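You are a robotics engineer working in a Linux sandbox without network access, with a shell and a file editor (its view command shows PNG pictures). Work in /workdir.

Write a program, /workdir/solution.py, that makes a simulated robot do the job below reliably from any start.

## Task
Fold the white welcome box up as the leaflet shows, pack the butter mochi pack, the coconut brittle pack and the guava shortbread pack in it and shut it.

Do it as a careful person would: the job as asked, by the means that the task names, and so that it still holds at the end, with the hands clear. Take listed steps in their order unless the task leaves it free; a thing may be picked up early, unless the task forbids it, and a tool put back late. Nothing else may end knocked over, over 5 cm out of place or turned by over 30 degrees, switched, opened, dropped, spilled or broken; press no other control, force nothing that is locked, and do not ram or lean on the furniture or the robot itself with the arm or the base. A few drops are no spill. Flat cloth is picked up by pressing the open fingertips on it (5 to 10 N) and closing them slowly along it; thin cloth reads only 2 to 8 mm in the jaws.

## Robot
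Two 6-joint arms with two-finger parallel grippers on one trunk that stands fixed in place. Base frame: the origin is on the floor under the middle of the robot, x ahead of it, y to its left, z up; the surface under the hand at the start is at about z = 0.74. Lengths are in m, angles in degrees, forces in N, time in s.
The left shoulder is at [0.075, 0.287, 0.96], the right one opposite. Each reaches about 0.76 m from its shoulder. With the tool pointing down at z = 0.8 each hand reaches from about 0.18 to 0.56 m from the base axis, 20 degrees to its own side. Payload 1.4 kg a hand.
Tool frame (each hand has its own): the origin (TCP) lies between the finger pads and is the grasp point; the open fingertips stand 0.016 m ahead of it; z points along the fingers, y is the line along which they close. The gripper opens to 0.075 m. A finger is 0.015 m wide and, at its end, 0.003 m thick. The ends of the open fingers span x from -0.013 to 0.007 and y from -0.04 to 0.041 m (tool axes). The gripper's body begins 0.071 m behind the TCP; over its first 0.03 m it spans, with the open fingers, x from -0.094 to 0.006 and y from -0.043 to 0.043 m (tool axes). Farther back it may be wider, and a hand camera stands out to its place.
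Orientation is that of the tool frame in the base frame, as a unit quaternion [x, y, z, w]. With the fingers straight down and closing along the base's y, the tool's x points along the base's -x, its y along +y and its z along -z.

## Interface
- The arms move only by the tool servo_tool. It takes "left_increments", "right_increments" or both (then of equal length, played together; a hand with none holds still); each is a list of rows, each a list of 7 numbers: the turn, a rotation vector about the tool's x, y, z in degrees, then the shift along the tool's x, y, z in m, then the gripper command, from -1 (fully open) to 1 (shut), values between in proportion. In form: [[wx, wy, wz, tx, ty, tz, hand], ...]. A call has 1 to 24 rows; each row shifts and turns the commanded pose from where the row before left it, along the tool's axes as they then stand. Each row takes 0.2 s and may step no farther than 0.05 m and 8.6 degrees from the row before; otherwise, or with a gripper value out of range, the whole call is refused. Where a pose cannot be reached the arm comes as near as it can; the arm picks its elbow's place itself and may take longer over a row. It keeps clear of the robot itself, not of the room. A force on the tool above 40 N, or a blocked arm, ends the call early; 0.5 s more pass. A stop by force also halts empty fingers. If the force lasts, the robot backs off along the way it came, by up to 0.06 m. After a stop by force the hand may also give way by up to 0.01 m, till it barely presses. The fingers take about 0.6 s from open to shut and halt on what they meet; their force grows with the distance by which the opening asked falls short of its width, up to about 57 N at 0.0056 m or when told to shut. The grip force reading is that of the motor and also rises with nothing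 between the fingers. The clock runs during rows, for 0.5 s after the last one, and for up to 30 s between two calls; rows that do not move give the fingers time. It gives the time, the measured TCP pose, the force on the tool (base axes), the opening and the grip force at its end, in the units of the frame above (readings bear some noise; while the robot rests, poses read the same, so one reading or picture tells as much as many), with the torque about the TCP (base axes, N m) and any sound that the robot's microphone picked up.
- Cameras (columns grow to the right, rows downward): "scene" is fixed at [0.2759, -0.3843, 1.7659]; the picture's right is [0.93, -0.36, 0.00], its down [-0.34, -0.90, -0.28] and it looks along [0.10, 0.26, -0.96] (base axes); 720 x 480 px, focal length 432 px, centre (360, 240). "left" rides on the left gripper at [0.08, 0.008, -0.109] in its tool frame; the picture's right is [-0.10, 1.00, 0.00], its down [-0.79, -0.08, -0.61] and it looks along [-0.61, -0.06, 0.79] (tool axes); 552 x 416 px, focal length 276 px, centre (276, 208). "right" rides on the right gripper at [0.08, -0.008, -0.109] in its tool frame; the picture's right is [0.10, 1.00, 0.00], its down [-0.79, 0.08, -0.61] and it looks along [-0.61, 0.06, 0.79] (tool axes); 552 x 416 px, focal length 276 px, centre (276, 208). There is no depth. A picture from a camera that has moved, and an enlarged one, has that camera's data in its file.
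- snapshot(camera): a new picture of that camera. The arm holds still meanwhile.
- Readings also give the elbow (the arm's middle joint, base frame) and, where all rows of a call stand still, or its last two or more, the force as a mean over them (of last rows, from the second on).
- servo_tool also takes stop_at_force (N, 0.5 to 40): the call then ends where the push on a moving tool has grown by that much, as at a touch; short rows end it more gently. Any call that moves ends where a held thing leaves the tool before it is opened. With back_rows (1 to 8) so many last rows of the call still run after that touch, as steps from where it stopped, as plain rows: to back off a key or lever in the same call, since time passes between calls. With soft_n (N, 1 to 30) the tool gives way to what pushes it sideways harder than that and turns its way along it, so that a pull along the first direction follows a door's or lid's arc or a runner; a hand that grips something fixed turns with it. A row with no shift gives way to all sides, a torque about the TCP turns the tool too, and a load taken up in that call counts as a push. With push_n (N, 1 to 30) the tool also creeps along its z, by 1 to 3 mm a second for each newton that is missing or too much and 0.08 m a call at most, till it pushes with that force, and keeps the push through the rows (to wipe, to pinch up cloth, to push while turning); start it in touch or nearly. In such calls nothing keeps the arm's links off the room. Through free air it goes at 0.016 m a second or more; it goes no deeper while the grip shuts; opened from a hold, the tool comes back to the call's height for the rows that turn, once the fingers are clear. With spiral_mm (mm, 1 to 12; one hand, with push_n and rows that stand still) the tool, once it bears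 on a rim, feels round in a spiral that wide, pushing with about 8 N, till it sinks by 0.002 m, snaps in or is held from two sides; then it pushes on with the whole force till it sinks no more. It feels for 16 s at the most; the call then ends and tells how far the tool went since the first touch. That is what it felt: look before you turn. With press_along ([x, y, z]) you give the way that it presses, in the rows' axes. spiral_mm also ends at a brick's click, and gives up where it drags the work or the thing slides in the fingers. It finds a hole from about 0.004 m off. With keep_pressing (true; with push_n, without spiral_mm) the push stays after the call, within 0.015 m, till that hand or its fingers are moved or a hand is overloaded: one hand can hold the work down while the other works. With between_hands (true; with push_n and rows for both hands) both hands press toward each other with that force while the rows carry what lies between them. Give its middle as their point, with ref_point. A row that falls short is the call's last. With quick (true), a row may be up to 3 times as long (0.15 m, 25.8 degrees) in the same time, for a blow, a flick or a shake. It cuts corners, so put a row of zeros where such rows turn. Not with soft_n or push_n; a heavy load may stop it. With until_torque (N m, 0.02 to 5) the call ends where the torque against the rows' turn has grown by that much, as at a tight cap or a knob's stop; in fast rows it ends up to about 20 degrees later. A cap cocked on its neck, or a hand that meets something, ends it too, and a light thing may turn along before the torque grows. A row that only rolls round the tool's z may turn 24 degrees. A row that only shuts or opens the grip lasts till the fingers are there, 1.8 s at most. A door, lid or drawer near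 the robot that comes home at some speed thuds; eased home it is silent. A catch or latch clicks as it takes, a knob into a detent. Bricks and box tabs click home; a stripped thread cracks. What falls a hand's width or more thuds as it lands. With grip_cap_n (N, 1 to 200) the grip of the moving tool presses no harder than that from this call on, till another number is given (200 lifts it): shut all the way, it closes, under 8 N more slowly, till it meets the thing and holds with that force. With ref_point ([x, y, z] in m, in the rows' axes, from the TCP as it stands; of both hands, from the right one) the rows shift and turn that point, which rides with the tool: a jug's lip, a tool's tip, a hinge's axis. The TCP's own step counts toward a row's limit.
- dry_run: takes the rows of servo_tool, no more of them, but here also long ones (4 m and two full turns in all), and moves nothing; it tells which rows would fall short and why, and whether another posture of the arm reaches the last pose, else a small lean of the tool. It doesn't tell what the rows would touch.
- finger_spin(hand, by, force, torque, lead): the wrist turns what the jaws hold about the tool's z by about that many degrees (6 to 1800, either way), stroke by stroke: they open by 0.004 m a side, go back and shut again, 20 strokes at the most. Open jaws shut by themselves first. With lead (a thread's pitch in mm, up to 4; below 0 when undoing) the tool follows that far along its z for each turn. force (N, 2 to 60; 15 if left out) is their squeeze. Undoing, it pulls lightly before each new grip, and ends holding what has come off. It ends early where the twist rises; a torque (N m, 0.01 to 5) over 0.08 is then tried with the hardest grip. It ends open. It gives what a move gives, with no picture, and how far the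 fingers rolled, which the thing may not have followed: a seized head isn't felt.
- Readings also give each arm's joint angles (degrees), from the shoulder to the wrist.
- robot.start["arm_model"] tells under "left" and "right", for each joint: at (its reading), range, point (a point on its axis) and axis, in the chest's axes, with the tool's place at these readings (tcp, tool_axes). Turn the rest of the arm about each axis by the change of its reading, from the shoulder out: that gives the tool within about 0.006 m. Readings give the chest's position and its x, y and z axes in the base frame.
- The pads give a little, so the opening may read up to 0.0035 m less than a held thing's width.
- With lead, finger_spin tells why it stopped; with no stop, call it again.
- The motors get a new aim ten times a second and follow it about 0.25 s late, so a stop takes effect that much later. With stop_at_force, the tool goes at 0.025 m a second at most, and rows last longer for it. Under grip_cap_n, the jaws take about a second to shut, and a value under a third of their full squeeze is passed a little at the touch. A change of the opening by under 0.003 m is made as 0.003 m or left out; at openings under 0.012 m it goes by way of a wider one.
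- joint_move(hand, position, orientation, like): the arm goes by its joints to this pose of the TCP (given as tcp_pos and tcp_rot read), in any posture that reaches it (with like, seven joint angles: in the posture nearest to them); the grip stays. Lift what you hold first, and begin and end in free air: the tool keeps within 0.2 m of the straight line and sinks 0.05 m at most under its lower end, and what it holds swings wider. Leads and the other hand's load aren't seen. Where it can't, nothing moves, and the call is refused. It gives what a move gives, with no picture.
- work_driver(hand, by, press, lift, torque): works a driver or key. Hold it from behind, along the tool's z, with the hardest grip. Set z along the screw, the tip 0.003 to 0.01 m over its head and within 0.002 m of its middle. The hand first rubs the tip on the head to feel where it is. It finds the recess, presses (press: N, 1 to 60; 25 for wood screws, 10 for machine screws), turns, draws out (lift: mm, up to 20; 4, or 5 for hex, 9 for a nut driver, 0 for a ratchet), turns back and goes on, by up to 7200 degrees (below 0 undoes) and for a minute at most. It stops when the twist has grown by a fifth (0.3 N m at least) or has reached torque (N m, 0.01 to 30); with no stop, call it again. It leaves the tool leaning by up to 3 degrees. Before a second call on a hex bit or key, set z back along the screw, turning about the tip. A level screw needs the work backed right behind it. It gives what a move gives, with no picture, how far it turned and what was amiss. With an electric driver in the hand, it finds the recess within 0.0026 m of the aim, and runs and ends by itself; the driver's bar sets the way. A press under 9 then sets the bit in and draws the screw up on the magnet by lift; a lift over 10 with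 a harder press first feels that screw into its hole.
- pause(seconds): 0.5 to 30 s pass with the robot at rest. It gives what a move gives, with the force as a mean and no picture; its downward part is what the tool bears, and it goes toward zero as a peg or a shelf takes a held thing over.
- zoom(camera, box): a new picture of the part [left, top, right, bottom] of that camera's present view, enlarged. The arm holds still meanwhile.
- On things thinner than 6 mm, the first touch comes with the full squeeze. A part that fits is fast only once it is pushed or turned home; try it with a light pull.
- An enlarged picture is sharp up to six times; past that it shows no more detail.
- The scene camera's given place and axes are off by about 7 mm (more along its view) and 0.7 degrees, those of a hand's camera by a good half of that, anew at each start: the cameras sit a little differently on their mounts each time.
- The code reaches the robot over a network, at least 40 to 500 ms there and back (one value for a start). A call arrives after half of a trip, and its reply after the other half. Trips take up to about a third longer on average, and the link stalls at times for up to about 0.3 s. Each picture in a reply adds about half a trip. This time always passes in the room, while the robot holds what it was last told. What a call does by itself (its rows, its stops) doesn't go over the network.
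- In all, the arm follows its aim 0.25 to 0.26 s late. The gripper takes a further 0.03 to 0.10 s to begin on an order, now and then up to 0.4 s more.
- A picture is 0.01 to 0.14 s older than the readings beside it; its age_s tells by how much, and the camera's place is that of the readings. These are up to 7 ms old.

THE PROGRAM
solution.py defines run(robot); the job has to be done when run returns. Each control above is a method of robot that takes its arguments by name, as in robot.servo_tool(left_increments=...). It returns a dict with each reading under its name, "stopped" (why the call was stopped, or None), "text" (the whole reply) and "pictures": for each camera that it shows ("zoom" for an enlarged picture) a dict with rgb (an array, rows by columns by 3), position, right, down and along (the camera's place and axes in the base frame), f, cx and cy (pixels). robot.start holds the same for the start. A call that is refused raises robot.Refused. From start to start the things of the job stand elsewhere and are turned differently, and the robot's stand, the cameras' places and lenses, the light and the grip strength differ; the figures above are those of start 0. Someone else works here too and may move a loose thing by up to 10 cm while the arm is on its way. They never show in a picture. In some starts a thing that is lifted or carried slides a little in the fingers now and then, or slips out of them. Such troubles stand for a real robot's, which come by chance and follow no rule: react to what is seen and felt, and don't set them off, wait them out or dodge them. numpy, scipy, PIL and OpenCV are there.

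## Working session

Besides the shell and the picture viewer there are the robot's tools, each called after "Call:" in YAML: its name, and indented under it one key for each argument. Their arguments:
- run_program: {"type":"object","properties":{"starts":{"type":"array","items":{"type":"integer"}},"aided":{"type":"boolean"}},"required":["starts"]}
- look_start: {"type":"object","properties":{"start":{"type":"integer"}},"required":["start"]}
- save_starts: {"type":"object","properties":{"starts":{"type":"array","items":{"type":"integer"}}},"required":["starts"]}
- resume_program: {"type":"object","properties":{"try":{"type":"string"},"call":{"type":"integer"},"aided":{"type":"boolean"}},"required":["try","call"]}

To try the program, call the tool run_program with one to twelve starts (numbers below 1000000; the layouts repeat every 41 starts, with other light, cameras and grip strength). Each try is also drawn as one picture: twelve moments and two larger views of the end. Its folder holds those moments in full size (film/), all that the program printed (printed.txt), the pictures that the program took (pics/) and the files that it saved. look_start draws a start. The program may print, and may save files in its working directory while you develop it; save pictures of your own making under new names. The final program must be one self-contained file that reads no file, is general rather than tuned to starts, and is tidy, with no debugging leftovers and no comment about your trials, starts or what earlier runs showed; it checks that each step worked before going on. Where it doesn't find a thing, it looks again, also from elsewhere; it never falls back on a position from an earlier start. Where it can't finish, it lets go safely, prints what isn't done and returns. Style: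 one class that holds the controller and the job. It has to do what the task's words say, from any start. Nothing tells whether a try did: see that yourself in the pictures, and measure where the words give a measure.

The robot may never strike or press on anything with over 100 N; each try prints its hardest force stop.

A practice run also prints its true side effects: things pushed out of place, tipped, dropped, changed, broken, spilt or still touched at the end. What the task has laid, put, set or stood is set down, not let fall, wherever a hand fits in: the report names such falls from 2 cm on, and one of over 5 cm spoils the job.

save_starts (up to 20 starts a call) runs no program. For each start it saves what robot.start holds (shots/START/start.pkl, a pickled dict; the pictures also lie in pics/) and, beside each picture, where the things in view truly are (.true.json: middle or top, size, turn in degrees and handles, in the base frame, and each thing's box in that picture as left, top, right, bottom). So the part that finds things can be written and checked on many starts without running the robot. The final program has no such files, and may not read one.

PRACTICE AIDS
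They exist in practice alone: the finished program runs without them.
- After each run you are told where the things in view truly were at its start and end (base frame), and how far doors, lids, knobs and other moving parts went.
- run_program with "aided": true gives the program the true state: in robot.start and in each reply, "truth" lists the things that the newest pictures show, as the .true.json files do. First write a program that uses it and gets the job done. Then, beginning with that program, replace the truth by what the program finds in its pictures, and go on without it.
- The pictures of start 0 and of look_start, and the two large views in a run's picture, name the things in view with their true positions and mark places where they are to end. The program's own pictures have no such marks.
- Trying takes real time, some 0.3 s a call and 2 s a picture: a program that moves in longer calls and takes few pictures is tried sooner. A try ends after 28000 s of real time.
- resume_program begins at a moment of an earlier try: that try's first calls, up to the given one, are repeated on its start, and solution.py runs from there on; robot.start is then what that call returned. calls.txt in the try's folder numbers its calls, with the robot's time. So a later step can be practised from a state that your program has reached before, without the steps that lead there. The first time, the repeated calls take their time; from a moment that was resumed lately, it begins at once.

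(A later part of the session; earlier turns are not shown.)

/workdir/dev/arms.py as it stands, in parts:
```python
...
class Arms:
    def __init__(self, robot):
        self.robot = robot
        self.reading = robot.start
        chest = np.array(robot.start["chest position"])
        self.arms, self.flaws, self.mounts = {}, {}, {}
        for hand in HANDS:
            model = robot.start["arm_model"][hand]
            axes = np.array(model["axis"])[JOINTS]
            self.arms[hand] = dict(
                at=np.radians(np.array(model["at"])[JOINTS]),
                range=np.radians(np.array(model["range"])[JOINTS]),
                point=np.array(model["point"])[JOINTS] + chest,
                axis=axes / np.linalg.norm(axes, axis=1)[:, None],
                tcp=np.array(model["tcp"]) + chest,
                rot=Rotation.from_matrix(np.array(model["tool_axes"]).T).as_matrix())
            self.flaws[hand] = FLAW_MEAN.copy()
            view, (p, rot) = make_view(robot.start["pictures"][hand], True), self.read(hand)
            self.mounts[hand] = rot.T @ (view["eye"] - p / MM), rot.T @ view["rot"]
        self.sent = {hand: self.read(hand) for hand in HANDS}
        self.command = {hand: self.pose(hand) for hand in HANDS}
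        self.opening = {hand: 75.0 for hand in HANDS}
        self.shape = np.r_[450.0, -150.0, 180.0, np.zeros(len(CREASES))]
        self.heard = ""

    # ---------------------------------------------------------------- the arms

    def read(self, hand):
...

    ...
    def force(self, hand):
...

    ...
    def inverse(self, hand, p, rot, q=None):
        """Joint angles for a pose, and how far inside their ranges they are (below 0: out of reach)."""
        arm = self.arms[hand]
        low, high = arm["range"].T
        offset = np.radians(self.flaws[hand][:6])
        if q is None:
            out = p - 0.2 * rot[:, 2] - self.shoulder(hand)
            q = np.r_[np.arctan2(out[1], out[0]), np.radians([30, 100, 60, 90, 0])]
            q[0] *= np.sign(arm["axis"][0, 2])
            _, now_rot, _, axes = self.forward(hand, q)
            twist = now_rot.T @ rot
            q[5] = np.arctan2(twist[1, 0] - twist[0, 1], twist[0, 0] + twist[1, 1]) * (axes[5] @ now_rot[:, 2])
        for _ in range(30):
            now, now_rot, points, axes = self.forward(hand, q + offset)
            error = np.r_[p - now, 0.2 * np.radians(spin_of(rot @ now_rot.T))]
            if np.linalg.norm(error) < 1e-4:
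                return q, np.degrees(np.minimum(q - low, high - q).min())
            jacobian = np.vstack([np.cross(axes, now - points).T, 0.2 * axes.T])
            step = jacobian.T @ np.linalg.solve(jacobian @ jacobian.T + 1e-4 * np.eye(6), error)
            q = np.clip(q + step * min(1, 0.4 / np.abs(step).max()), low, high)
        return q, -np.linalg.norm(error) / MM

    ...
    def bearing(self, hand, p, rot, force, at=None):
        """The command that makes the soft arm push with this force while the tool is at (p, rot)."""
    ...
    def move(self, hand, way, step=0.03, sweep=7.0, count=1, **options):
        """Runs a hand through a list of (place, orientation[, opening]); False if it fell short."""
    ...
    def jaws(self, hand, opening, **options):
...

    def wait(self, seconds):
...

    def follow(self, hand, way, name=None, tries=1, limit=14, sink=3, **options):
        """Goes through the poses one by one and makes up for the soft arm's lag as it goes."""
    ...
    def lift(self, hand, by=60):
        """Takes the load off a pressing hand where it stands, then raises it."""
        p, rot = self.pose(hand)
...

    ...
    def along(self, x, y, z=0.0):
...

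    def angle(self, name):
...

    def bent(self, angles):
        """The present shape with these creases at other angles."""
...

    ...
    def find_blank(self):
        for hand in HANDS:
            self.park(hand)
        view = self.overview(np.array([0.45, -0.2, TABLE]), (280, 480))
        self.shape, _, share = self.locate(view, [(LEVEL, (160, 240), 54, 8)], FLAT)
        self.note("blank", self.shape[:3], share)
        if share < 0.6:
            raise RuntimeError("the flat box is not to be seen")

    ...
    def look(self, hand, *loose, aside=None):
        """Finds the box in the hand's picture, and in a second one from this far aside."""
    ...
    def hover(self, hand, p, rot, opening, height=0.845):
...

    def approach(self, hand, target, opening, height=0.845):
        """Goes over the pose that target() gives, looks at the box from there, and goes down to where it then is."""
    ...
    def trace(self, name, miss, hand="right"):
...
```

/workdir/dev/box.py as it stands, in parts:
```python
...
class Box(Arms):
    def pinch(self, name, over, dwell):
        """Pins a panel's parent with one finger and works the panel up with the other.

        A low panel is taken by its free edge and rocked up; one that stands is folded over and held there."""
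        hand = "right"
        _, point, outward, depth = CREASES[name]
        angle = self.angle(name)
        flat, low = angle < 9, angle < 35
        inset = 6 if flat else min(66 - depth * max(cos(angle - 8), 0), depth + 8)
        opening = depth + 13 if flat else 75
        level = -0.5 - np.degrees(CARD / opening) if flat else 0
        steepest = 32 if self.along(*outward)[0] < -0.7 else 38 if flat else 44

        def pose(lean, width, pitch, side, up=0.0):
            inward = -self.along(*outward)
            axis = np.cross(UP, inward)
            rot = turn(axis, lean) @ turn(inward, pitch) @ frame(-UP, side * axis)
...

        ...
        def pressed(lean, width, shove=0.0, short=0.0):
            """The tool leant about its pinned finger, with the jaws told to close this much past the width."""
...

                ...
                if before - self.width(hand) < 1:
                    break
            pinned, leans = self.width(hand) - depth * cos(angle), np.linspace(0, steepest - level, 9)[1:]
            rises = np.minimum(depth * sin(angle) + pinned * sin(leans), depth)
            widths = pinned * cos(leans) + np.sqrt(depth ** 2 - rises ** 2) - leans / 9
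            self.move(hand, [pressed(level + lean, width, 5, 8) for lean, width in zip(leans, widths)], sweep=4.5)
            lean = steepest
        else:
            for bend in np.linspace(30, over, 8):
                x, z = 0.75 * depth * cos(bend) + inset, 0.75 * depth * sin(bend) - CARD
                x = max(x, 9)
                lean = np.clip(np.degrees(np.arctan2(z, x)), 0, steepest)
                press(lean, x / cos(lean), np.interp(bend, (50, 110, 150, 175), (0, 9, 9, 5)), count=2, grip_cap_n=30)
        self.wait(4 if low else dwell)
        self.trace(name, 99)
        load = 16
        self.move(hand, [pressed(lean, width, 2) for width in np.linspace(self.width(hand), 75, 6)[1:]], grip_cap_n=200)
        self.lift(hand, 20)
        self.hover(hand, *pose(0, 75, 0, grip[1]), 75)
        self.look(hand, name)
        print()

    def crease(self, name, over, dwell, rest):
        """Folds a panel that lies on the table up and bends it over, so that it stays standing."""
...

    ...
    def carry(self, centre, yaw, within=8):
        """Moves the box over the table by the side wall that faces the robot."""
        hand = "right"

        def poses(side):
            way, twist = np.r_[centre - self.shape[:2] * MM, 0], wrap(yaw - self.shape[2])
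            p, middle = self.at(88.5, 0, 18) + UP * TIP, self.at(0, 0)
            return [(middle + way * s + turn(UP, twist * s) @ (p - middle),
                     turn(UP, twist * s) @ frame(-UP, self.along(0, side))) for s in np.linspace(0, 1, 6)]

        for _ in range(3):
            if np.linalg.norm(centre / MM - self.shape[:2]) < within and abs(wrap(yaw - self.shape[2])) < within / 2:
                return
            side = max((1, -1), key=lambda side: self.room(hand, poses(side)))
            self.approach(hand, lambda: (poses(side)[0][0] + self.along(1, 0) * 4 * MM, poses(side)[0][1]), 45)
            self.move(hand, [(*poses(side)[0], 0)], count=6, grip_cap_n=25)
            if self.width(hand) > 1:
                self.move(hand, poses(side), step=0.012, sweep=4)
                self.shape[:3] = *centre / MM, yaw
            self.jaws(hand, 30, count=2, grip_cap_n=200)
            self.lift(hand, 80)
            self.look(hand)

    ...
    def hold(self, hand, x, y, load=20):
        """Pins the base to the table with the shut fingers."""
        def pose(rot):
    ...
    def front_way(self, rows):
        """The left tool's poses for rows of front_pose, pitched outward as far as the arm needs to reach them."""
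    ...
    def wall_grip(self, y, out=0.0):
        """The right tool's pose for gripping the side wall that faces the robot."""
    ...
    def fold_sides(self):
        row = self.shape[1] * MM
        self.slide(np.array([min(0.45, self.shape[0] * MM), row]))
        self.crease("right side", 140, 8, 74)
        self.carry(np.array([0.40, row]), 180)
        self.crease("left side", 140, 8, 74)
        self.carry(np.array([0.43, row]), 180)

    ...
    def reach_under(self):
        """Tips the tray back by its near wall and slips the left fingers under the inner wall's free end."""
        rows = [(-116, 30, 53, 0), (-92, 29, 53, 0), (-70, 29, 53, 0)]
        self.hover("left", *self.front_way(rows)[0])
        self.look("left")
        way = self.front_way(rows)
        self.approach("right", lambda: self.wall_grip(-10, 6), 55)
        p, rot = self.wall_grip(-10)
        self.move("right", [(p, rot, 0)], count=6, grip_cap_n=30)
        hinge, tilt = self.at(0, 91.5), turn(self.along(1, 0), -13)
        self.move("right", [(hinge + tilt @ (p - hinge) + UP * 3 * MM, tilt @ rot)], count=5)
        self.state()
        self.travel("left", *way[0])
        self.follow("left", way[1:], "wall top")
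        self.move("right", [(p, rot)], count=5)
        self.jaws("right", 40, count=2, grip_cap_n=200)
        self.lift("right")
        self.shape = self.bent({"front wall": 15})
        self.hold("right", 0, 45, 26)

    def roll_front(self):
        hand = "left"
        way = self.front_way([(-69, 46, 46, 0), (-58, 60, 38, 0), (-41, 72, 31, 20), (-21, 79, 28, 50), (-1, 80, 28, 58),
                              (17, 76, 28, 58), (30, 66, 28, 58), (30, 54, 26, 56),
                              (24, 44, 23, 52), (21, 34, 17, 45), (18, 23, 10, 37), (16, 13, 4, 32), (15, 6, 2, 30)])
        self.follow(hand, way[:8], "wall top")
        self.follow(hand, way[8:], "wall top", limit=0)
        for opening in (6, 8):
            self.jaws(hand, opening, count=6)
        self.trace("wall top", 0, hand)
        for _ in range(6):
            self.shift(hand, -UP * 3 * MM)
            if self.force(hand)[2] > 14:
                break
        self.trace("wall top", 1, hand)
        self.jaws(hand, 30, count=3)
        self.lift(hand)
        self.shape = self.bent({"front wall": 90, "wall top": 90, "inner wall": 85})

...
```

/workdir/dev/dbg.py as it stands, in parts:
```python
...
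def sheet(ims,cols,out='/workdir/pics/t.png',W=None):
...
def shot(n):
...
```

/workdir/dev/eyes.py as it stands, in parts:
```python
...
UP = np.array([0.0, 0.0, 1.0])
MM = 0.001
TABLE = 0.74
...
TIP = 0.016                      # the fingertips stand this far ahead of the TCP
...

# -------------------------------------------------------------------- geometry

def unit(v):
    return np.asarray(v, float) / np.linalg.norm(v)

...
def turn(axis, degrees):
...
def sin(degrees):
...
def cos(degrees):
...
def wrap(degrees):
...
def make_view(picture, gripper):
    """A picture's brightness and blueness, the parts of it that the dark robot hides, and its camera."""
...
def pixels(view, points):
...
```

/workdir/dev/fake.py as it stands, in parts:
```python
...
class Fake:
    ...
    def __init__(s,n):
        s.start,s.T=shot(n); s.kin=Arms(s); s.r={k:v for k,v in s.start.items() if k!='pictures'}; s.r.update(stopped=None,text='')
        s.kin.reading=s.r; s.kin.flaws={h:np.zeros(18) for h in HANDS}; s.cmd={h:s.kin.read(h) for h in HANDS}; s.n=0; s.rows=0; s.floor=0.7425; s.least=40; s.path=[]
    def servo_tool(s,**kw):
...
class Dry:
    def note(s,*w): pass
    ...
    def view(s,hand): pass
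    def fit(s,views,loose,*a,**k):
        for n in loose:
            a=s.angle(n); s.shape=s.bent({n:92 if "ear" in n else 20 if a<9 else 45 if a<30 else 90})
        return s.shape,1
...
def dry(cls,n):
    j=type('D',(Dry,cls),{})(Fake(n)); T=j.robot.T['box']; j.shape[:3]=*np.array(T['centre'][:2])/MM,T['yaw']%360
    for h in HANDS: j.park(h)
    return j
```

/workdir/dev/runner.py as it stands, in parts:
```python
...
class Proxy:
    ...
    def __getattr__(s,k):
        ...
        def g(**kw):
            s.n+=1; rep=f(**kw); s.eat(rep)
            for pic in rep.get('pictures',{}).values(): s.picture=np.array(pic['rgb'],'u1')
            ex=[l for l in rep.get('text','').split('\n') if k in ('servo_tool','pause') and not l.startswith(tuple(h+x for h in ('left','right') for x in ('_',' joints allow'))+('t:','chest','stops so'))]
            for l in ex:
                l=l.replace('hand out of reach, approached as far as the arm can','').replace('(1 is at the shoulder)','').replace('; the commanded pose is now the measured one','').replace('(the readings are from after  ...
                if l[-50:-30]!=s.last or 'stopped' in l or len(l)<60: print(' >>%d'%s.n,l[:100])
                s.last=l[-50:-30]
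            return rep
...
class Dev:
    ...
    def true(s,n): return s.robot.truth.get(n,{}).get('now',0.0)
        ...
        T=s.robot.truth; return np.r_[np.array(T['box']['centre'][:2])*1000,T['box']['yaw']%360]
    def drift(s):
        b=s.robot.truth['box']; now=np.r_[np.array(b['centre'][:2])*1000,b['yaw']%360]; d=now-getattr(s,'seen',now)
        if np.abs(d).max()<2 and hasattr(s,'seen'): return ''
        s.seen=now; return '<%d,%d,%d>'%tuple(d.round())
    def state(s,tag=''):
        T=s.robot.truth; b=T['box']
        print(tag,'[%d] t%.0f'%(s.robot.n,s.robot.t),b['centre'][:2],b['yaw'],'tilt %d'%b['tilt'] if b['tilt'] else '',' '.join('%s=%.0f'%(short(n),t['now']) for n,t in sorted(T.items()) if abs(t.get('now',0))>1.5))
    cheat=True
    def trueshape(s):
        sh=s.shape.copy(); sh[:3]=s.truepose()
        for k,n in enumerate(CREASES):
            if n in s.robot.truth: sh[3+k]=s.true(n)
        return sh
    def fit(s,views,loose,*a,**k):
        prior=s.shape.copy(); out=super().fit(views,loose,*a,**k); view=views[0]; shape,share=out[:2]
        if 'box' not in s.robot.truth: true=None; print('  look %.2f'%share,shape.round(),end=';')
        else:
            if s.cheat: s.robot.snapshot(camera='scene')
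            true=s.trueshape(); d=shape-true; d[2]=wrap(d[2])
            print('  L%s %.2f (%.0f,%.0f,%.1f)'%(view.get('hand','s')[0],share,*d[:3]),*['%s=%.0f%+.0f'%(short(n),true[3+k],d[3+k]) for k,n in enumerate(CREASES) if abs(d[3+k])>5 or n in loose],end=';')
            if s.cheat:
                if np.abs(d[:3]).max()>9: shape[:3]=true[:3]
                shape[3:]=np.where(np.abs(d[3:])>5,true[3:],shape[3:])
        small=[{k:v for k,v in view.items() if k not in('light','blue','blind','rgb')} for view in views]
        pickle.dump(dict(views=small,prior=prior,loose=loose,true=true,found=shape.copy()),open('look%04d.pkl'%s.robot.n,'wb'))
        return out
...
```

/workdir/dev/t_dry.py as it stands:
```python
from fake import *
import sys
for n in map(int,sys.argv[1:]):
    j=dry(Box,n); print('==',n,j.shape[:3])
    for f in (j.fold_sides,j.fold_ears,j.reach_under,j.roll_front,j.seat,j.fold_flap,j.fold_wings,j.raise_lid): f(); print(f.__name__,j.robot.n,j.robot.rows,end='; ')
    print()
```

View /workdir/pics/t.png

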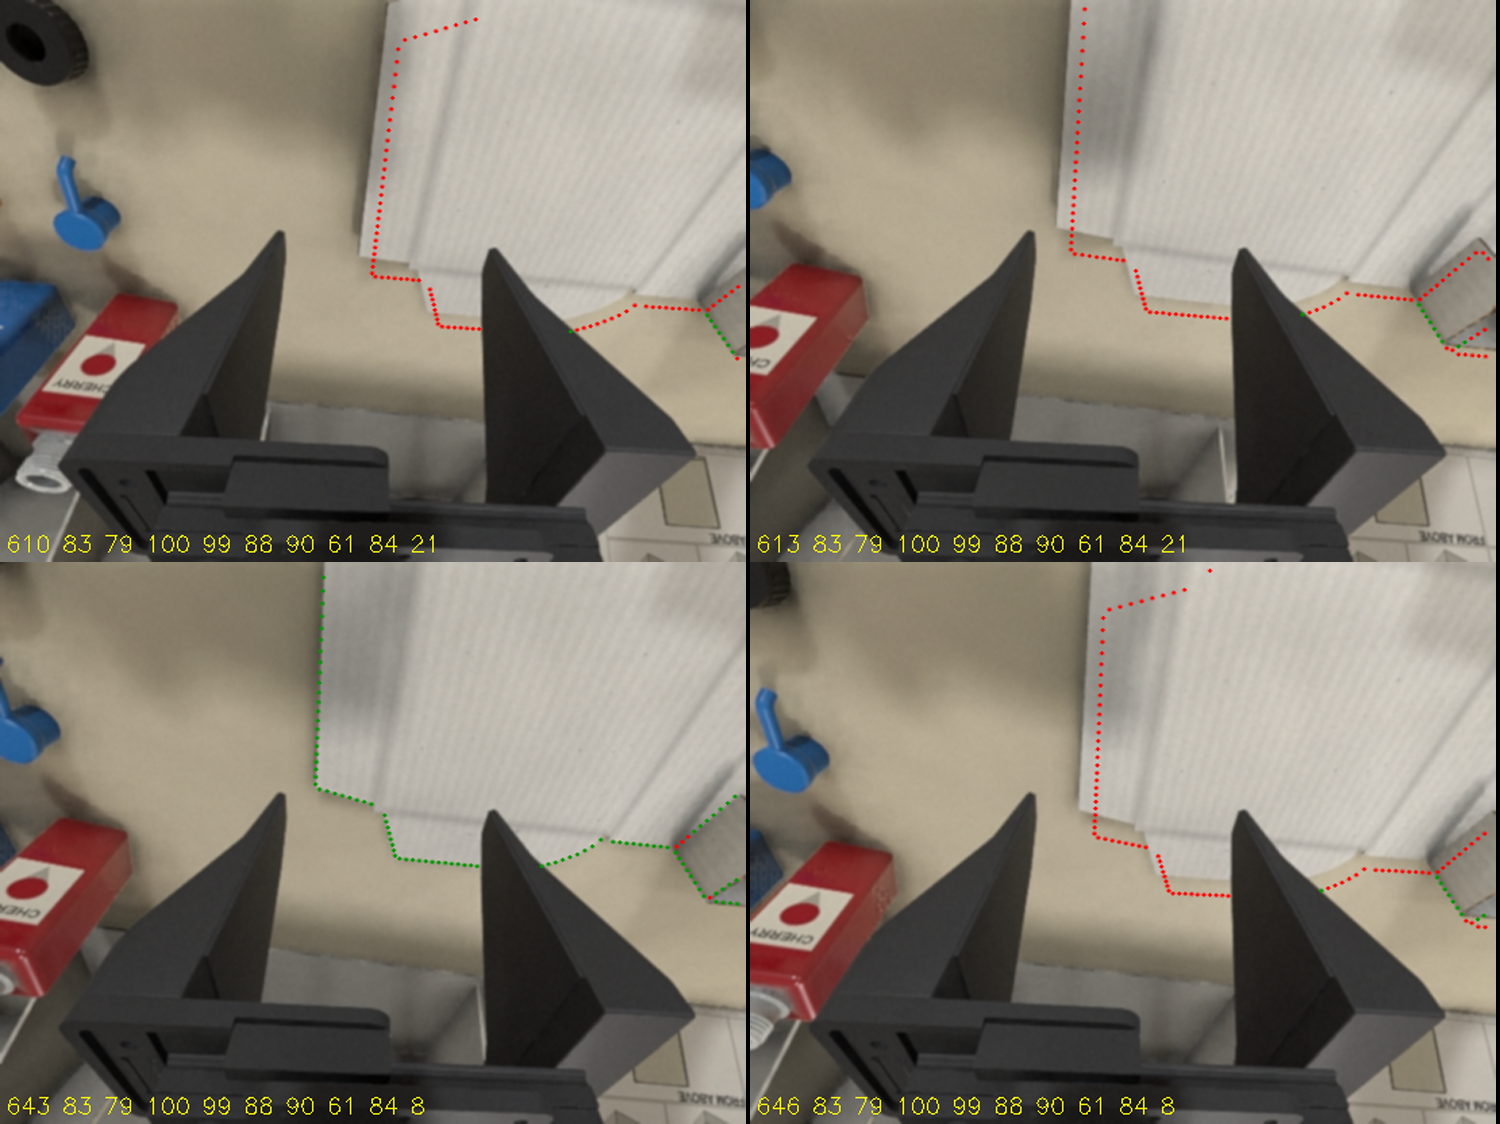

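```bash
cd /workdir/dev; python - <<'E'
def sub(f,*pairs):
    s=open(f).read()
    for a,b in pairs:
        assert s.count(a)==1,(f,a,s.count(a)); s=s.replace(a,b)
    open(f,'w').write(s)
sub('runner.py',("cheat=True","cheat=False"),("if s.cheat: s.robot.snapshot(camera='scene')","s.robot.snapshot(camera='scene')"),
 ("                if l[-50:-30]","                if 'hardest press' in l: continue\n                if l[-50:-30]"),
 ("        T=s.robot.truth; b=T['box']\n","        T=s.robot.truth; b=T['box']; s.drift()\n"),
 ("            true=s.trueshape(); d=shape-true; d[2]=wrap(d[2])\n","            true=s.trueshape(); d=shape-true; d[2]=wrap(d[2]); print(s.drift(),end='')\n"))
sub('arms.py',("        self.heard = \"\"\n","        self.heard = \"\"\n        self.depth = 0.605\n"),
 ("return q, np.degrees(np.minimum(q - low, high - q).min())","return q, min(np.degrees(np.minimum(q - low, high - q).min()), (self.depth - points[4, 0]) / MM / 2)"),
 ("        self.note(\"blank\"","        self.depth = max(self.depth, self.shape[0] * MM + 0.12)\n        self.note(\"blank\""))
sub('box.py',("""            for bend in np.linspace(30, over, 8):
""","""            for bend in np.linspace(30, 135 if stiff else over, 8):
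"""),
("        flat, low = angle < 9, angle < 35\n","        flat, low, stiff = angle < 9, angle < 35, name.endswith(\"side\")\n"),
("""        self.wait(4 if low else dwell)
""","""            if stiff and inset > 40:
                base, pivot, bend, spare = up, None, 138, 0.0
                for load in (8, 12, 17, 22, 27, 29, 29, 29):
                    lean = np.interp(load, (8, 22), (26, 14))
                    width = max(inset + 36 * cos(bend), 12) / cos(lean)
                    up = base + 36 * sin(bend) - width * sin(lean)
                    p, rot = pose(lean, width, *grip, up)
                    outer = p + rot[:, 2] * TIP + np.sign(rot[:, 1] @ self.along(*outward)) * rot[:, 1] * width / 2 * MM
                    push = -(load + spare) * UP - 4 * self.along(*outward)
                    self.move(hand, [(*self.bearing(hand, p, rot, push, outer), width)], count=2, grip_cap_n=200)
                    now, now_rot = self.pose(hand)
                    rise = (now + now_rot @ rot.T @ (outer - p) - outer)[2] / MM
                    bend = min(180 - np.degrees(np.arcsin(np.clip(sin(bend) + (rise - 1) / 36, 0, 0.7))), over)
                    spare = np.clip(spare + 0.4 * (load - self.force(hand)[2]), -12, 6)
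                    self.trace(name, bend)
                pivot = outer
        self.wait(4 if low else dwell)
"""),
("""        load = 16
        self.move(hand, [pressed(lean, width, 2) for width in np.linspace(self.width(hand), 75, 6)[1:]], grip_cap_n=200)
        self.lift(hand, 20)
""","""        if stiff and not low and inset > 40:
            self.move(hand, [(*pose(lean, width, *grip, up + 2), width), (*pose(20, 50, *grip, base + 14), 50),
                             (*pose(10, 75, *grip, base + 18), 75)], count=2)
        else:
            load = 16
            self.move(hand, [pressed(lean, width, 2) for width in np.linspace(self.width(hand), 75, 6)[1:]], grip_cap_n=200)
        self.lift(hand, 20)
"""),
("""                self.move(hand, poses(side), step=0.012, sweep=4)
""","""                self.move(hand, poses(side), step=0.012, sweep=4)
                self.follow(hand, poses(side)[-1:], tries=3, sink=0)
"""),
("""self.crease("right side", 140, 8, 74)""","""self.crease("right side", 164, 6, 87)"""),
("""self.crease("left side", 140, 8, 74)""","""self.crease("left side", 164, 6, 87)"""),
("self.approach(\"right\", lambda: self.wall_grip(-10, 6), 55)\n        p, rot = self.wall_grip(-10)","self.approach(\"right\", lambda: self.wall_grip(0, 2), 45)\n        p, rot = self.wall_grip(0)"),
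("rows = [(-116, 30, 53, 0), (-92, 29, 53, 0), (-70, 29, 53, 0)]","rows = [(-116, 30, 53, 0), (-92, 29, 53, 0), (-70, 29, 53, 0), (-69, 46, 46, 0), (-58, 60, 38, 0), (-38, 72, 33, 0),\n                (-20, 76, 30, 0), (-60, 62, 38, 0), (-110, 55, 40, 0)]"),
("""        self.follow("left", way[1:], "wall top")
        self.move("right", [(p, rot)], count=5)
        self.jaws("right", 40, count=2, grip_cap_n=200)
        self.lift("right")
        self.shape = self.bent({"front wall": 15})
        self.hold("right", 0, 45, 26)
""","""        self.follow("left", way[1:3], "wall top")
        self.move("right", [(p, rot)], count=5)
        self.follow("left", way[3:7], "wall top")
        self.wait(4)
        self.move("left", way[7:])
        self.jaws("right", 40, count=2, grip_cap_n=200)
        self.lift("right")
        self.hover("left", *way[-1])
        self.look("left", "front wall")
"""),
("""        way = self.front_way([(-69, 46, 46, 0), (-58, 60, 38, 0), (-41,""","""        self.hold("right", 0, 45, 24)
        rows = ([(-104 * cos(self.angle("front wall")) - 14, 100 * sin(self.angle("front wall")) - 10, 42, 0), (-58, 60, 38, 0), (-41,"""),
("""        self.follow(hand, way[:8], "wall top")
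""","""        self.approach(hand, lambda: self.front_way(rows)[0], 0)
        way = self.front_way(rows)
        self.follow(hand, way[1:8], "wall top")
"""))
E
sed -i 's/a=s.angle(n); s.shape=s.bent({n:92 if "ear" in n else/a=s.angle(n); s.shape=s.bent({n:92 if "ear" in n else 35 if n=="front wall" else 80 if 40<a<50 else/' fake.py
sed -i "s/    for h in HANDS: j.park(h)/    j.depth=max(j.depth,j.shape[0]*MM+0.12)\n    for h in HANDS: j.park(h)/" fake.py
python t_dry.py 5 6 15 2>&1 | cut -c1-220 | grep -v '^$' | head -50
```

```text
== 5 [ 519. -190.  170.]
fold_sides 215 825; 
!! right call 245 row 6 of 11 margin -0.5 [-6. 62. 37. 78. 80. -6.] [ 0.5 -0.3  0.9] ['travel', 'hover', 'approach', 'fold_ear', 'fold_ears']
!! right call 245 row 7 of 11 margin -0.5 [-6. 62. 37. 78. 80. -6.] [ 0.5 -0.3  0.9] ['travel', 'hover', 'approach', 'fold_ear', 'fold_ears']
!! right call 245 row 8 of 11 margin -0.5 [-6. 62. 37. 78. 80. -6.] [ 0.5 -0.3  0.9] ['travel', 'hover', 'approach', 'fold_ear', 'fold_ears']
!! right call 245 row 9 of 11 margin -0.5 [-6. 62. 37. 78. 80. -6.] [ 0.5 -0.3  0.9] ['travel', 'hover', 'approach', 'fold_ear', 'fold_ears']
!! right call 245 row 10 of 11 margin -0.5 [-6. 62. 37. 78. 80. -6.] [ 0.5 -0.3  0.9] ['travel', 'hover', 'approach', 'fold_ear', 'fold_ears']
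!! right call 246 row 0 of 6 margin -0.5 [-6. 62. 37. 78. 80. -6.] [ 0.5 -0.3  0.9] ['travel', 'approach', 'fold_ear', 'fold_ears', '<module>']
!! right call 246 row 1 of 6 margin -0.5 [-6. 62. 37. 78. 80. -6.] [ 0.5 -0.3  0.9] ['travel', 'approach', 'fold_ear', 'fold_ears', '<module>']
!! right call 246 row 2 of 6 margin -2.5 [-6. 65. 35. 78. 80. -6.] [ 0.5 -0.3  0.8] ['travel', 'approach', 'fold_ear', 'fold_ears', '<module>']
!! right call 246 row 3 of 6 margin -4.5 [-6. 68. 32. 80. 80. -6.] [ 0.5 -0.3  0.8] ['travel', 'approach', 'fold_ear', 'fold_ears', '<module>']
!! right call 247 row 1 of 6 margin -0.5 [-6. 62. 37. 77. 80. -6.] [ 0.5 -0.3  0.9] ['travel', 'approach', 'fold_ear', 'fold_ears', '<module>']
!! right call 247 row 2 of 6 margin -2.5 [-6. 65. 35. 78. 80. -6.] [ 0.5 -0.3  0.8] ['travel', 'approach', 'fold_ear', 'fold_ears', '<module>']
!! right call 247 row 3 of 6 margin -4.5 [-6. 68. 32. 80. 80. -6.] [ 0.5 -0.3  0.8] ['travel', 'approach', 'fold_ear', 'fold_ears', '<module>']
!! right call 248 row 1 of 6 margin -0.5 [-6. 62. 37. 77. 80. -6.] [ 0.5 -0.3  0.9] ['travel', 'approach', 'fold_ear', 'fold_ears', '<module>']
!! right call 248 row 2 of 6 margin -2.5 [-6. 65. 35. 78. 80. -6.] [ 0.5 -0.3  0.8] ['travel', 'approach', 'fold_ear', 'fold_ears', '<module>']
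!! right call 248 row 3 of 6 margin -4.5 [-6. 68. 32. 80. 80. -6.] [ 0.5 -0.3  0.8] ['travel', 'approach', 'fold_ear', 'fold_ears', '<module>']
!! right call 249 row 0 of 2 margin -5.7 [-6. 70. 31. 79. 80. -6.] [ 0.5 -0.3  0.8] ['follow', 'approach', 'fold_ear', 'fold_ears', '<module>']
!! right call 250 row 0 of 3 margin -6.1 [-6. 71. 32. 78. 80. -6.] [ 0.5 -0.3  0.8] ['follow', 'approach', 'fold_ear', 'fold_ears', '<module>']
!! right call 251 row 0 of 3 margin -6.4 [-6. 71. 34. 76. 80. -6.] [ 0.5 -0.3  0.8] ['follow', 'approach', 'fold_ear', 'fold_ears', '<module>']
!! right call 252 row 0 of 4 margin -6.6 [-6. 72. 35. 74. 80. -6.] [ 0.5 -0.3  0.8] ['follow', 'approach', 'fold_ear', 'fold_ears', '<module>']
!! right call 253 row 0 of 3 margin -3.4 [-6. 69. 42. 70. 80. -6.] [ 0.5 -0.3  0.8] ['follow', 'fold_ear', 'fold_ears', '<module>']
fold_ears 313 1229; reach_under 334 1331; roll_front 366 1428; seat 378 1495; 
fold_flap 445 1762; 
fold_wings 606 2387; !! right call 629 row 3 of 4 margin -2.5 [ 39.  48.  86.  88. 129. -35.] [ 0.4 -0.2  0.9] ['follow', 'raise_lid', '<module>']
raise_lid 633 2522; 
== 6 [ 404. -141.  162.]
fold_sides 188 683; 
fold_ears 283 1069; reach_under 304 1171; roll_front 336 1267; seat 348 1330; 
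fold_flap 415 1594; 
fold_wings 576 2218; !! right call 599 row 1 of 4 margin -10.8 [ 42.  49.  80.  88. 125. -35.] [ 0.4 -0.2  0.9] ['follow', 'raise_lid', '<module>']
raise_lid 603 2347; 
== 15 [ 379. -133.  186.]
fold_sides 189 693; 
fold_ears 284 1075; reach_under 305 1177; roll_front 337 1273; seat 349 1338; 
fold_flap 416 1603; 
fold_wings 577 2227; !! right call 600 row 0 of 4 margin 0.1 [ 42.  47.  82.  88. 124. -37.] [ 0.4 -0.2  0.9] ['follow', 'raise_lid', '<module>']
!! right call 600 row 1 of 4 margin -18.4 [ 43.  50.  77.  88. 124. -34.] [ 0.4 -0.2  0.9] ['follow', 'raise_lid', '<module>']
raise_lid 604 2359; 
```

```bash
cd /workdir/runs; ls -d 06[6-9]* 07[0-7]* | tr '\n' ' '; for r in 075; do cut -c1-1500 ${r}_start5/printed.txt | head -20; done; grep -h "^== \(shut\|swing\|raise\)" 06*/printed.txt 07*/printed.txt | cut -c1-170 | tail -12
```

```text
066_start5 067_start5 068_start5 069_start5 070_start5 071_start5 072_start5 073_start5 074_start5 075_start5 076_start2 076_start5 076_start6 077_start5 077_start6    pitch 20
90,66 w88,93 f64 d3 F-0; 90,70 w88,93 f64 d1 F3;  [1249] t1670 [0.449, -0.124] -172.0  bw=90 fw=89 iw=86 lbe=90 lfe=90 llw=93 ls=90 l=70 lf=64 rbe=90 rfe=90 rlw=88 rs=90 wt=94
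90,70 w88,93 f64 d4 F1; 90,70 w88,93 f64 d3 F2; 90,70 w88,93 f64 d3 F-2; 90,70 w88,93 f64 d1 F-2;  [1254] t1676 [0.449, -0.124] -172.0  bw=90 fw=89 iw=86 lbe=90 lfe=90 llw=93 ls=90 l=70 lf=64 rbe=90 rfe=90 rlw=88 rs=90 wt=94
90,73 w88,93 f64 d3 F-0; 90,75 w88,93 f71 d7 F1<1,-2,0>; 86,80 w88,93 f93 d11 F1; 86,79 w88,93 f100 d8 F1<1,-3,-1>; 86,82 w88,93 f98 d7 F3; 87,90 w88,93 f89 d4 F-0; 87,92 w88,93 f88 d14 F1<0,3,0>; 87,92 w88,93 f88 d3 F2;  [1263] t1684 [0.451, -0.125] -173.0  bw=87 fw=89 iw=86 lbe=90 lfe=90 llw=93 ls=90 l=92 lf=88 rbe=90 rfe=90 rlw=88 rs=90 wt=94
87,92 w88,93 f87 d0 F1; 87,93 w88,93 f86 d0 F0; 87,93 w88,93 f86 d0 F1; 87,93 w88,93 f86 d0 F2; 88,95 w88,93 f85 d0 F3; 88,95 w88,93 f85 d0 F2; 88,95 w88,93 f85 d0 F6; 88,95 w88,93 f85 d0 F7;  [1274] t1700 [0.451, -0.125] -173.0  bw=88 fw=89 iw=86 lbe=90 lfe=90 llw=93 ls=90 l=95 lf=85 rbe=90 rfe=90 rlw=88 rs=90 wt=94
== shut_lid [1279] t1725 [0.451, -0.125] -173.0  bw=88 fw=89 iw=86 lbe=90 lfe=90 llw=93 ls=90 l=95 lf=85 rbe=90 rfe=90 rlw=88 rs=90 wt=94
== shut_lid [1023] t1462 [0.455, -0.132] -176.0  bw=83 fw=89 iw=86 lbe=89 lfe=90 llw=94 ls=92 l=64 lf=85 rbe=89 rfe=90 rlw=89 rs=90 wt=94
== shut_lid [1032] t1478 [0.449, -0.119] -177.0  bw=72 fw=89 iw=85 lbe=89 lfe=90 llw=94 ls=92 l=58 lf=10 rbe=88 rfe=90 rlw=89 rs=90 wt=94
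== raise_lid [1021] t1556 [0.453, -0.129] -178.0  fw=89 iw=86 lbe=88 lfe=90 llw=94 ls=92 lf=104 rbe=84 rfe=90 rlw=91 rs=90 wt=94
== raise_lid [1048] t1595 [0.455, -0.131] -176.0  bw=19 fw=89 iw=86 lbe=88 lfe=90 llw=94 ls=92 l=-2 lf=104 rbe=84 rfe=90 rlw=88 rs=90 wt=94
== shut_lid [1103] t1670 [0.455, -0.132] -176.0  bw=76 fw=89 iw=86 lbe=90 lfe=90 llw=94 ls=92 l=59 lf=103 rbe=89 rfe=90 rlw=88 rs=90 wt=94
== shut_lid [1275] t1719 [0.457, -0.176] -175.0  bw=85 fw=89 iw=86 lbe=89 lfe=90 llw=91 ls=90 l=74 lf=-3 rbe=89 rfe=90 rlw=88 rs=90 wt=94
== shut_lid [1274] t1720 [0.448, -0.123] -172.0  bw=84 fw=89 iw=86 lbe=89 lfe=90 llw=92 ls=90 l=67 lf=14 rbe=89 rfe=90 rlw=88 rs=90 wt=94
== shut_lid [1279] t1725 [0.451, -0.125] -173.0  bw=88 fw=89 iw=86 lbe=90 lfe=90 llw=93 ls=90 l=95 lf=85 rbe=90 rfe=90 rlw=88 rs=90 wt=94
```

```bash
cd /workdir/dev; sed -i 's/s.kin.reading=s.r;/s.kin.reading=s.r; s.kin.depth=9;/' fake.py; cat > t_col.py <<'E'
from dbg import *
np.set_printoptions(precision=2)
st,T=shot(0); print({k:v for k,v in T['butter mochi pack'].items()})
for n in range(20):
    st,T=shot(n); out=[]
    for cam in ('scene','left'):
        v=make_view(st['pictures'][cam],False); L=np.log(v['rgb']); ab=np.stack([L[...,0]-L[...,1],L[...,2]-L[...,1]],-1)
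        br=v['light']>np.percentile(v['light'],70); ref=np.median(ab[br],0); o='%s ref%s'%(cam[0],ref)
        for t in json.load(open(f'/workdir/shots/{n}/pics/000_{cam}.true.json'))['things']:
            if 'pack' not in t['name']: continue
            k=[k for k in t if 'box' in k or 'px' in k][0]; x0,y0,x1,y1=np.clip(t[k],0,None).astype(int); P=ab[y0:y1,x0:x1].reshape(-1,2)
            d={'b':(0.1,-1),'c':(-1,0),'g':(1,0.5)}[t['name'][0]]; s=P@d; o+=' %s%s'%(t['name'][0],np.median(P[(s>np.percentile(s,75))&(s<np.percentile(s,90))],0))
        out.append(o)
    print(n,' | '.join(out))
E
python t_col.py 2>&1 | cut -c1-230
```

```text
{'name': 'butter mochi pack', 'centre': [0.438, 0.161, 0.751], 'size': [0.044, 0.115, 0.022], 'yaw': 90.0, 'tilt': 0, 'foot_top_z': [0.74, 0.762], 'box': [487, 155, 552, 234]}
0 s ref[ 0.09 -0.17] b[ 0.23 -0.83] c[-0.45 -0.08] g[0.52 0.02] | l ref[ 0.08 -0.12] b[ 0.23 -0.79] c[-0.37 -0.08] g[0.54 0.03]
1 s ref[ 0.04 -0.12] b[ 0.16 -0.67] c[-0.39 -0.02] g[0.42 0.06] | l ref[ 0.06 -0.08] b[ 0.2  -0.75] c[-0.53 -0.04] g[0.49 0.06]
2 s ref[ 0.01 -0.05] b[ 0.15 -0.64] c[-0.41  0.04] g[0.41 0.14] | l ref[ 0.02 -0.01] b[ 0.16 -0.65] c[-0.37  0.02] g[0.44 0.13]
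3 s ref[ 0.09 -0.1 ] b[ 0.25 -0.77] c[-0.27 -0.08] g[0.52 0.03] | l ref[ 0.05 -0.09] b[ 0.19 -0.78] c[-0.4  -0.02] g[0.42 0.06]
4 s ref[ 0.05 -0.13] b[ 0.21 -0.71] c[-0.37 -0.07] g[0.52 0.03] | l ref[ 0.04 -0.11] b[ 0.2  -0.83] c[-0.36 -0.08] g[0.49 0.02]
5 s ref[ 0.07 -0.15] b[ 0.21 -0.76] c[-0.3  -0.09] g[ 0.45 -0.  ] | l ref[ 0.05 -0.14] b[ 0.12 -0.67] c[-0.43 -0.05] g[0.39 0.03]
6 s ref[ 0.1  -0.14] b[ 0.31 -1.  ] c[-0.38 -0.11] g[ 0.56 -0.01] | l ref[ 0.01 -0.08] b[ 0.22 -0.96] c[-0.54 -0.05] g[0.45 0.06]
7 s ref[ 0.08 -0.11] b[ 0.25 -0.81] c[-0.29 -0.09] g[0.52 0.02] | l ref[ 0.09 -0.09] b[ 0.3  -0.99] c[-0.45 -0.09] g[ 0.59 -0.05]
8 s ref[ 0.07 -0.09] b[ 0.23 -0.73] c[-0.38 -0.06] g[0.52 0.03] | l ref[ 0.04 -0.07] b[ 0.2  -0.67] c[-0.32 -0.04] g[0.5  0.06]
9 s ref[ 0.06 -0.09] b[ 0.22 -0.74] c[-0.45 -0.03] g[0.44 0.05] | l ref[ 0.07 -0.09] b[ 0.21 -0.74] c[-0.45 -0.04] g[0.51 0.06]
Traceback (most recent call last):
  File "/workdir/dev/t_col.py", line 11, in <module>
    k=[k for k in t if 'box' in k or 'px' in k][0]; x0,y0,x1,y1=np.clip(t[k],0,None).astype(int); P=ab[y0:y1,x0:x1].reshape(-1,2)
      ~~~~~~~~~~~~~~~~~~~~~~~~~~~~~~~~~~~~~~~~~^^^
IndexError: list index out of range
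```

```bash
cd /workdir/dev; python - <<'E'
s=open('eyes.py').read()
s=s.replace('''

# -------------------------------------------------------------------- geometry
''','''
# The packs: size (mm), tint (logarithm of red and of blue over green) and place along the box's y (mm).
PACKS = {
    "butter mochi pack": ((44, 115, 22), (0.15, -0.66), -45),
    "coconut brittle pack": ((40, 115, 18), (-0.45, 0.05), 3),
    "guava shortbread pack": ((42, 115, 20), (0.43, 0.15), 52),
}


# -------------------------------------------------------------------- geometry
''',1)
s+='''

def pack_corners(name, place, floor=0.0):
    """The corners (mm) of a pack that lies at this place: x, y and the direction of its length."""
    width, length, height = PACKS[name][0]
    corners = [(x * length / 2, y * width / 2, z) for z in (0, height) for x, y in ((1, 1), (-1, 1), (-1, -1), (1, -1))]
    return corners @ turn(UP, place[2]).T + [*place[:2], TABLE / MM + floor]


def outside(corners, points):
    """How far the points lie outside the convex hull of these corners, in the plane."""
    hull = corners[cv2.convexHull(corners.astype(np.float32), returnPoints=False)[:, 0]]
    out = (np.roll(hull, -1, 0) - hull)[:, ::-1] * [1, -1]
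    out /= np.linalg.norm(out, axis=1)[:, None] + 1e-9
    return np.max(points @ out.T - np.sum(out * hull, 1), 1)


def find_pack(view, name, floor=0.0):
    """The place of a pack on the desk or in the box, and how well its outline fits the picture (0 to 1)."""
    (width, length, height), tint, _ = PACKS[name]
    chroma = np.log(view["rgb"][..., ::2] / view["rgb"][..., 1:2])
    chroma -= np.median(chroma[view["light"] > np.percentile(view["light"], 70)], 0)
    along, across = np.moveaxis(chroma @ np.array([tint, (-tint[1], tint[0])]).T / np.dot(tint, tint), -1, 0)
    mask = ((along > 0.55) & (along < 2) & (np.abs(across) < 0.1 + 0.3 * along)).astype(np.uint8)
    mask = cv2.morphologyEx(cv2.morphologyEx(mask, cv2.MORPH_OPEN, np.ones((2, 2)), anchor=(0, 0)), cv2.MORPH_CLOSE, np.ones((5, 5)))
    hidden = cv2.dilate(np.pad(view["blind"][1:-1, 1:-1] & (1 - mask), 1, constant_values=1), np.ones((7, 7)))
    best = None, 0.0
    for contour in cv2.findContours(mask, cv2.RETR_EXTERNAL, cv2.CHAIN_APPROX_NONE)[0]:
        edge = contour[:, 0].astype(float)
        rays = np.c_[(edge - view["middle"]) / view["f"], np.ones(len(edge))] @ view["rot"].T
        if len(edge) < 40 or rays[:, 2].max() > -0.2:
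            continue
        ground = view["eye"] + rays * (TABLE / MM + floor + 0.7 * height - view["eye"][2]) / rays[:, 2:]
        middle, sides, yaw = cv2.minAreaRect(ground[:, :2].astype(np.float32))
        if not (180 < middle[0] < 740 and -330 < middle[1] < 420 and 25 < min(sides) and 50 < max(sides) < 190):
            continue
        edge = edge[hidden[contour[:, 0, 1], contour[:, 0, 0]] == 0]

        def gaps(place):
            return np.r_[outside(pixels(view, pack_corners(name, place, floor)), edge) + 0.4, (place[:2] - middle) / 30]

        place = least_squares(gaps, [*middle, yaw + 90 * (sides[1] > sides[0])], loss="cauchy", f_scale=1.5).x
        seen, fitted = np.zeros((2, *mask.shape), np.uint8)
        cv2.fillConvexPoly(seen, cv2.convexHull(contour), 1)
        cv2.fillConvexPoly(fitted, cv2.convexHull(pixels(view, pack_corners(name, place, floor)).round().astype(np.int32)), 1)
        whole = cv2.contourArea(cv2.convexHull(pixels(view, pack_corners(name, place, floor)).astype(np.float32)))
        share = np.sum(seen & fitted) / (max(whole, fitted.sum()) + np.sum(seen > fitted))
        if share > best[1]:
            best = place, share
    return best
'''
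s=s.replace("cv2.morphologyEx(mask, cv2.MORPH_OPEN, np.ones((2, 2)), anchor=(0, 0))","cv2.medianBlur(mask, 3)")
open('eyes.py','w').write(s)
E
cat > t_pack.py <<'E'
from dbg import *
ims=[]
for n in range(20):
    st,T=shot(n); o=''
    for cam in ('scene','left'):
        v=make_view(st['pictures'][cam],cam!='scene'); im=np.clip(v['rgb']-6,0,255)[...,::-1].astype('u1').copy(); o+=' | '
        for name in PACKS:
            p,sh=find_pack(v,name); t=T.get(name)
            if p is None: o+=' --'; continue
            o+=' %.2f'%sh+('(%d,%d,%d)'%(*(p[:2]-np.array(t['centre'][:2])*1000),(p[2]-t['yaw'])%180-90) if t and 'yaw' in t else '(?)')
            cv2.polylines(im,[cv2.convexHull((pixels(v,pack_corners(name,p))*8).astype(np.int32))],True,(0,0,255),1,cv2.LINE_AA,3)
        if cam=='left': ims.append(im)
    print(n,o)
sheet(ims[:12],4)
E
python t_pack.py
```

```text
Traceback (most recent call last):
  File "/workdir/dev/t_pack.py", line 8, in <module>
    p,sh=find_pack(v,name); t=T.get(name)
         ~~~~~~~~~^^^^^^^^
  File "/workdir/dev/eyes.py", line 354, in find_pack
    hidden = cv2.dilate(np.pad(view["blind"][1:-1, 1:-1] & (1 - mask), 1, constant_values=1), np.ones((7, 7)))
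                               ~~~~~~~~~~~~~~~~~~~~~~~~~~^~~~~~~~~~~~
ValueError: operands could not be broadcast together with shapes (478,718) (480,720) 
```

View /workdir/pics/t.png

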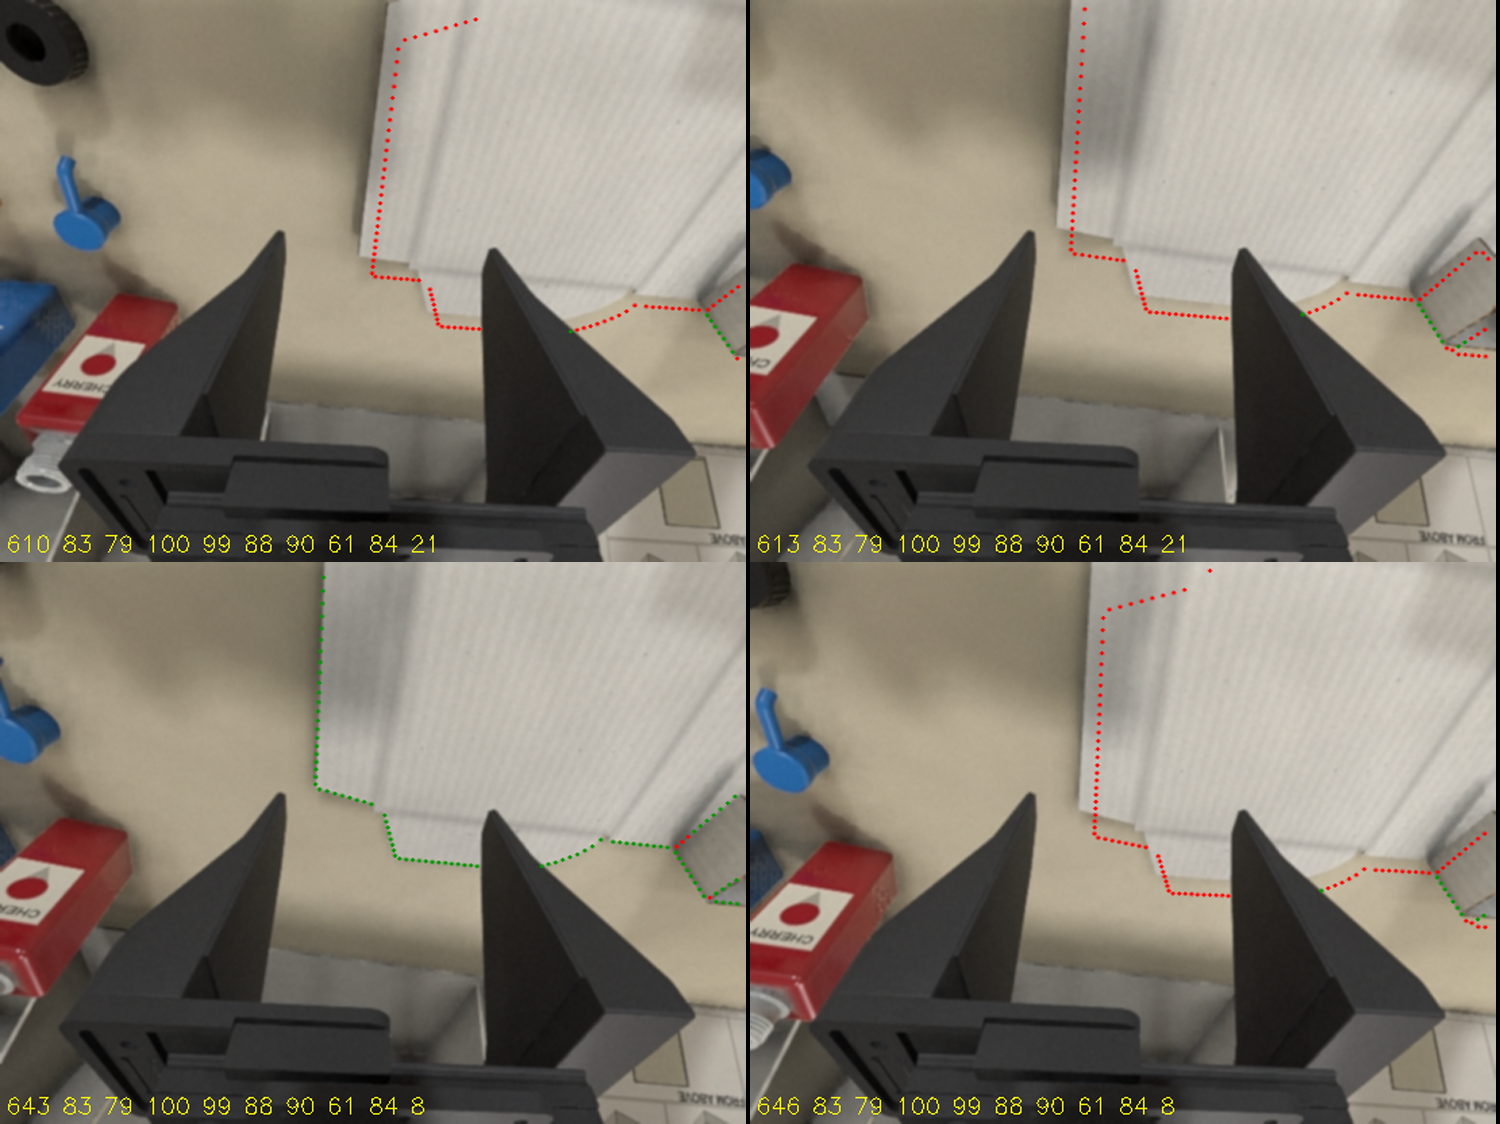

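```bash
cd /workdir/dev; sed -i 's/np.pad(view\["blind"\]\[1:-1, 1:-1\] & (1 - mask), 1/np.pad((view["blind"] \& (1 - mask))[1:-1, 1:-1], 1/' eyes.py; time python t_pack.py
```

```text
0  |  0.89(2,-11,0) 0.88(4,-9,0) 0.72(4,-11,0) |  0.92(-15,8,0) 0.73(-35,13,3) 0.94(-17,10,-1)
1  |  0.73(12,-1,1) 0.91(13,-2,0) 0.80(10,-2,0) |  0.94(4,-5,1) 0.83(1,-7,-1) 0.92(3,-4,0)
2  |  0.91(-17,0,0) 0.92(-16,0,0) 0.94(-16,0,0) |  0.94(-6,9,-3) 0.74(-12,6,-1) 0.89(-11,7,-3)
3  |  0.92(1,5,0) 0.86(0,8,0) 0.90(0,6,0) |  0.96(0,-10,6) 0.77(-22,3,7) 0.88(-2,0,2)
4  |  0.58(1,-8,2) 0.86(3,-7,1) 0.92(3,-7,0) |  0.92(-14,-14,1) 0.78(-18,-14,0) 0.93(-10,-11,1)
5  |  0.94(-16,0,0) 0.79(-17,-4,-3) 0.89(-18,-1,0) |  0.94(5,-7,1) 0.86(3,-1,5) 0.92(12,-3,1)
6  |  0.57(23,37,1) -- 0.56(36,42,-2) |  0.68(-4,3,-3) 0.89(-4,-6,0) 0.96(-3,-1,-2)
7  |  0.96(-3,-15,0) 0.91(-1,-15,1) 0.96(-1,-16,0) |  0.13(-11,-13,0) 0.88(-11,-11,-2) 0.71(-13,-17,2)
8  |  0.62(-16,-8,0) 0.85(-14,-10,0) 0.94(-15,-7,0) |  0.92(-4,-4,1) 0.79(-4,3,1) 0.94(0,-3,0)
9  |  0.94(0,16,0) 0.87(0,15,0) 0.25(-29,22,-2) |  0.97(0,-9,-2) 0.86(1,-20,-1) 0.96(-1,-20,-3)
10  |  -- 0.26(38,-1,8) 0.92(7,-4,-1) |  0.92(-6,1,2) 0.64(-20,-4,-3) 0.84(-5,6,0)
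11  |  0.86(-8,-13,0) -- 0.63(-7,-14,-1) |  0.98(6,-20,1) 0.85(5,-19,2) 0.97(9,-20,0)
12  |  0.90(-6,-29,0) 0.29(-14,-35,7) 0.83(-11,-31,-3) |  -- 0.81(14,35,-3) 0.31(30,77,-73)
13  |  0.95(-21,-12,1) 0.86(-26,-13,0) 0.94(-24,-9,1) |  -- 0.92(14,16,0) 0.31(52,35,-82)
14  |  0.93(-8,3,0) 0.84(-6,3,0) 0.91(-7,3,0) |  0.42(25,35,-45) 0.88(16,11,-1) --
15  |  0.76(-6,13,1) 0.79(-7,18,3) 0.88(-6,16,2) |  0.76(0,-8,3) 0.96(1,1,3) 0.82(9,-2,3)
16  |  0.81(-2,10,-1) 0.69(-2,10,-2) 0.93(-2,9,0) |  0.97(-7,11,0) 0.80(-15,8,0) 0.85(-18,15,1)
17  |  0.62(18,8,0) 0.86(19,7,0) 0.29(-29,-4,-87) |  0.95(7,-9,-2) 0.85(1,-7,-2) 0.95(10,-15,-3)
18  |  0.94(7,3,0) 0.86(8,3,0) 0.93(7,3,0) |  0.96(19,-11,-1) 0.85(39,-21,1) 0.87(22,-20,0)
19  |  0.87(0,0,0) -- 0.94(3,0,0) |  0.98(14,-3,-2) 0.92(20,-9,-4) 0.96(14,-8,-2)
real	0m3.246s
user	0m3.015s
sys	0m0.355s
```

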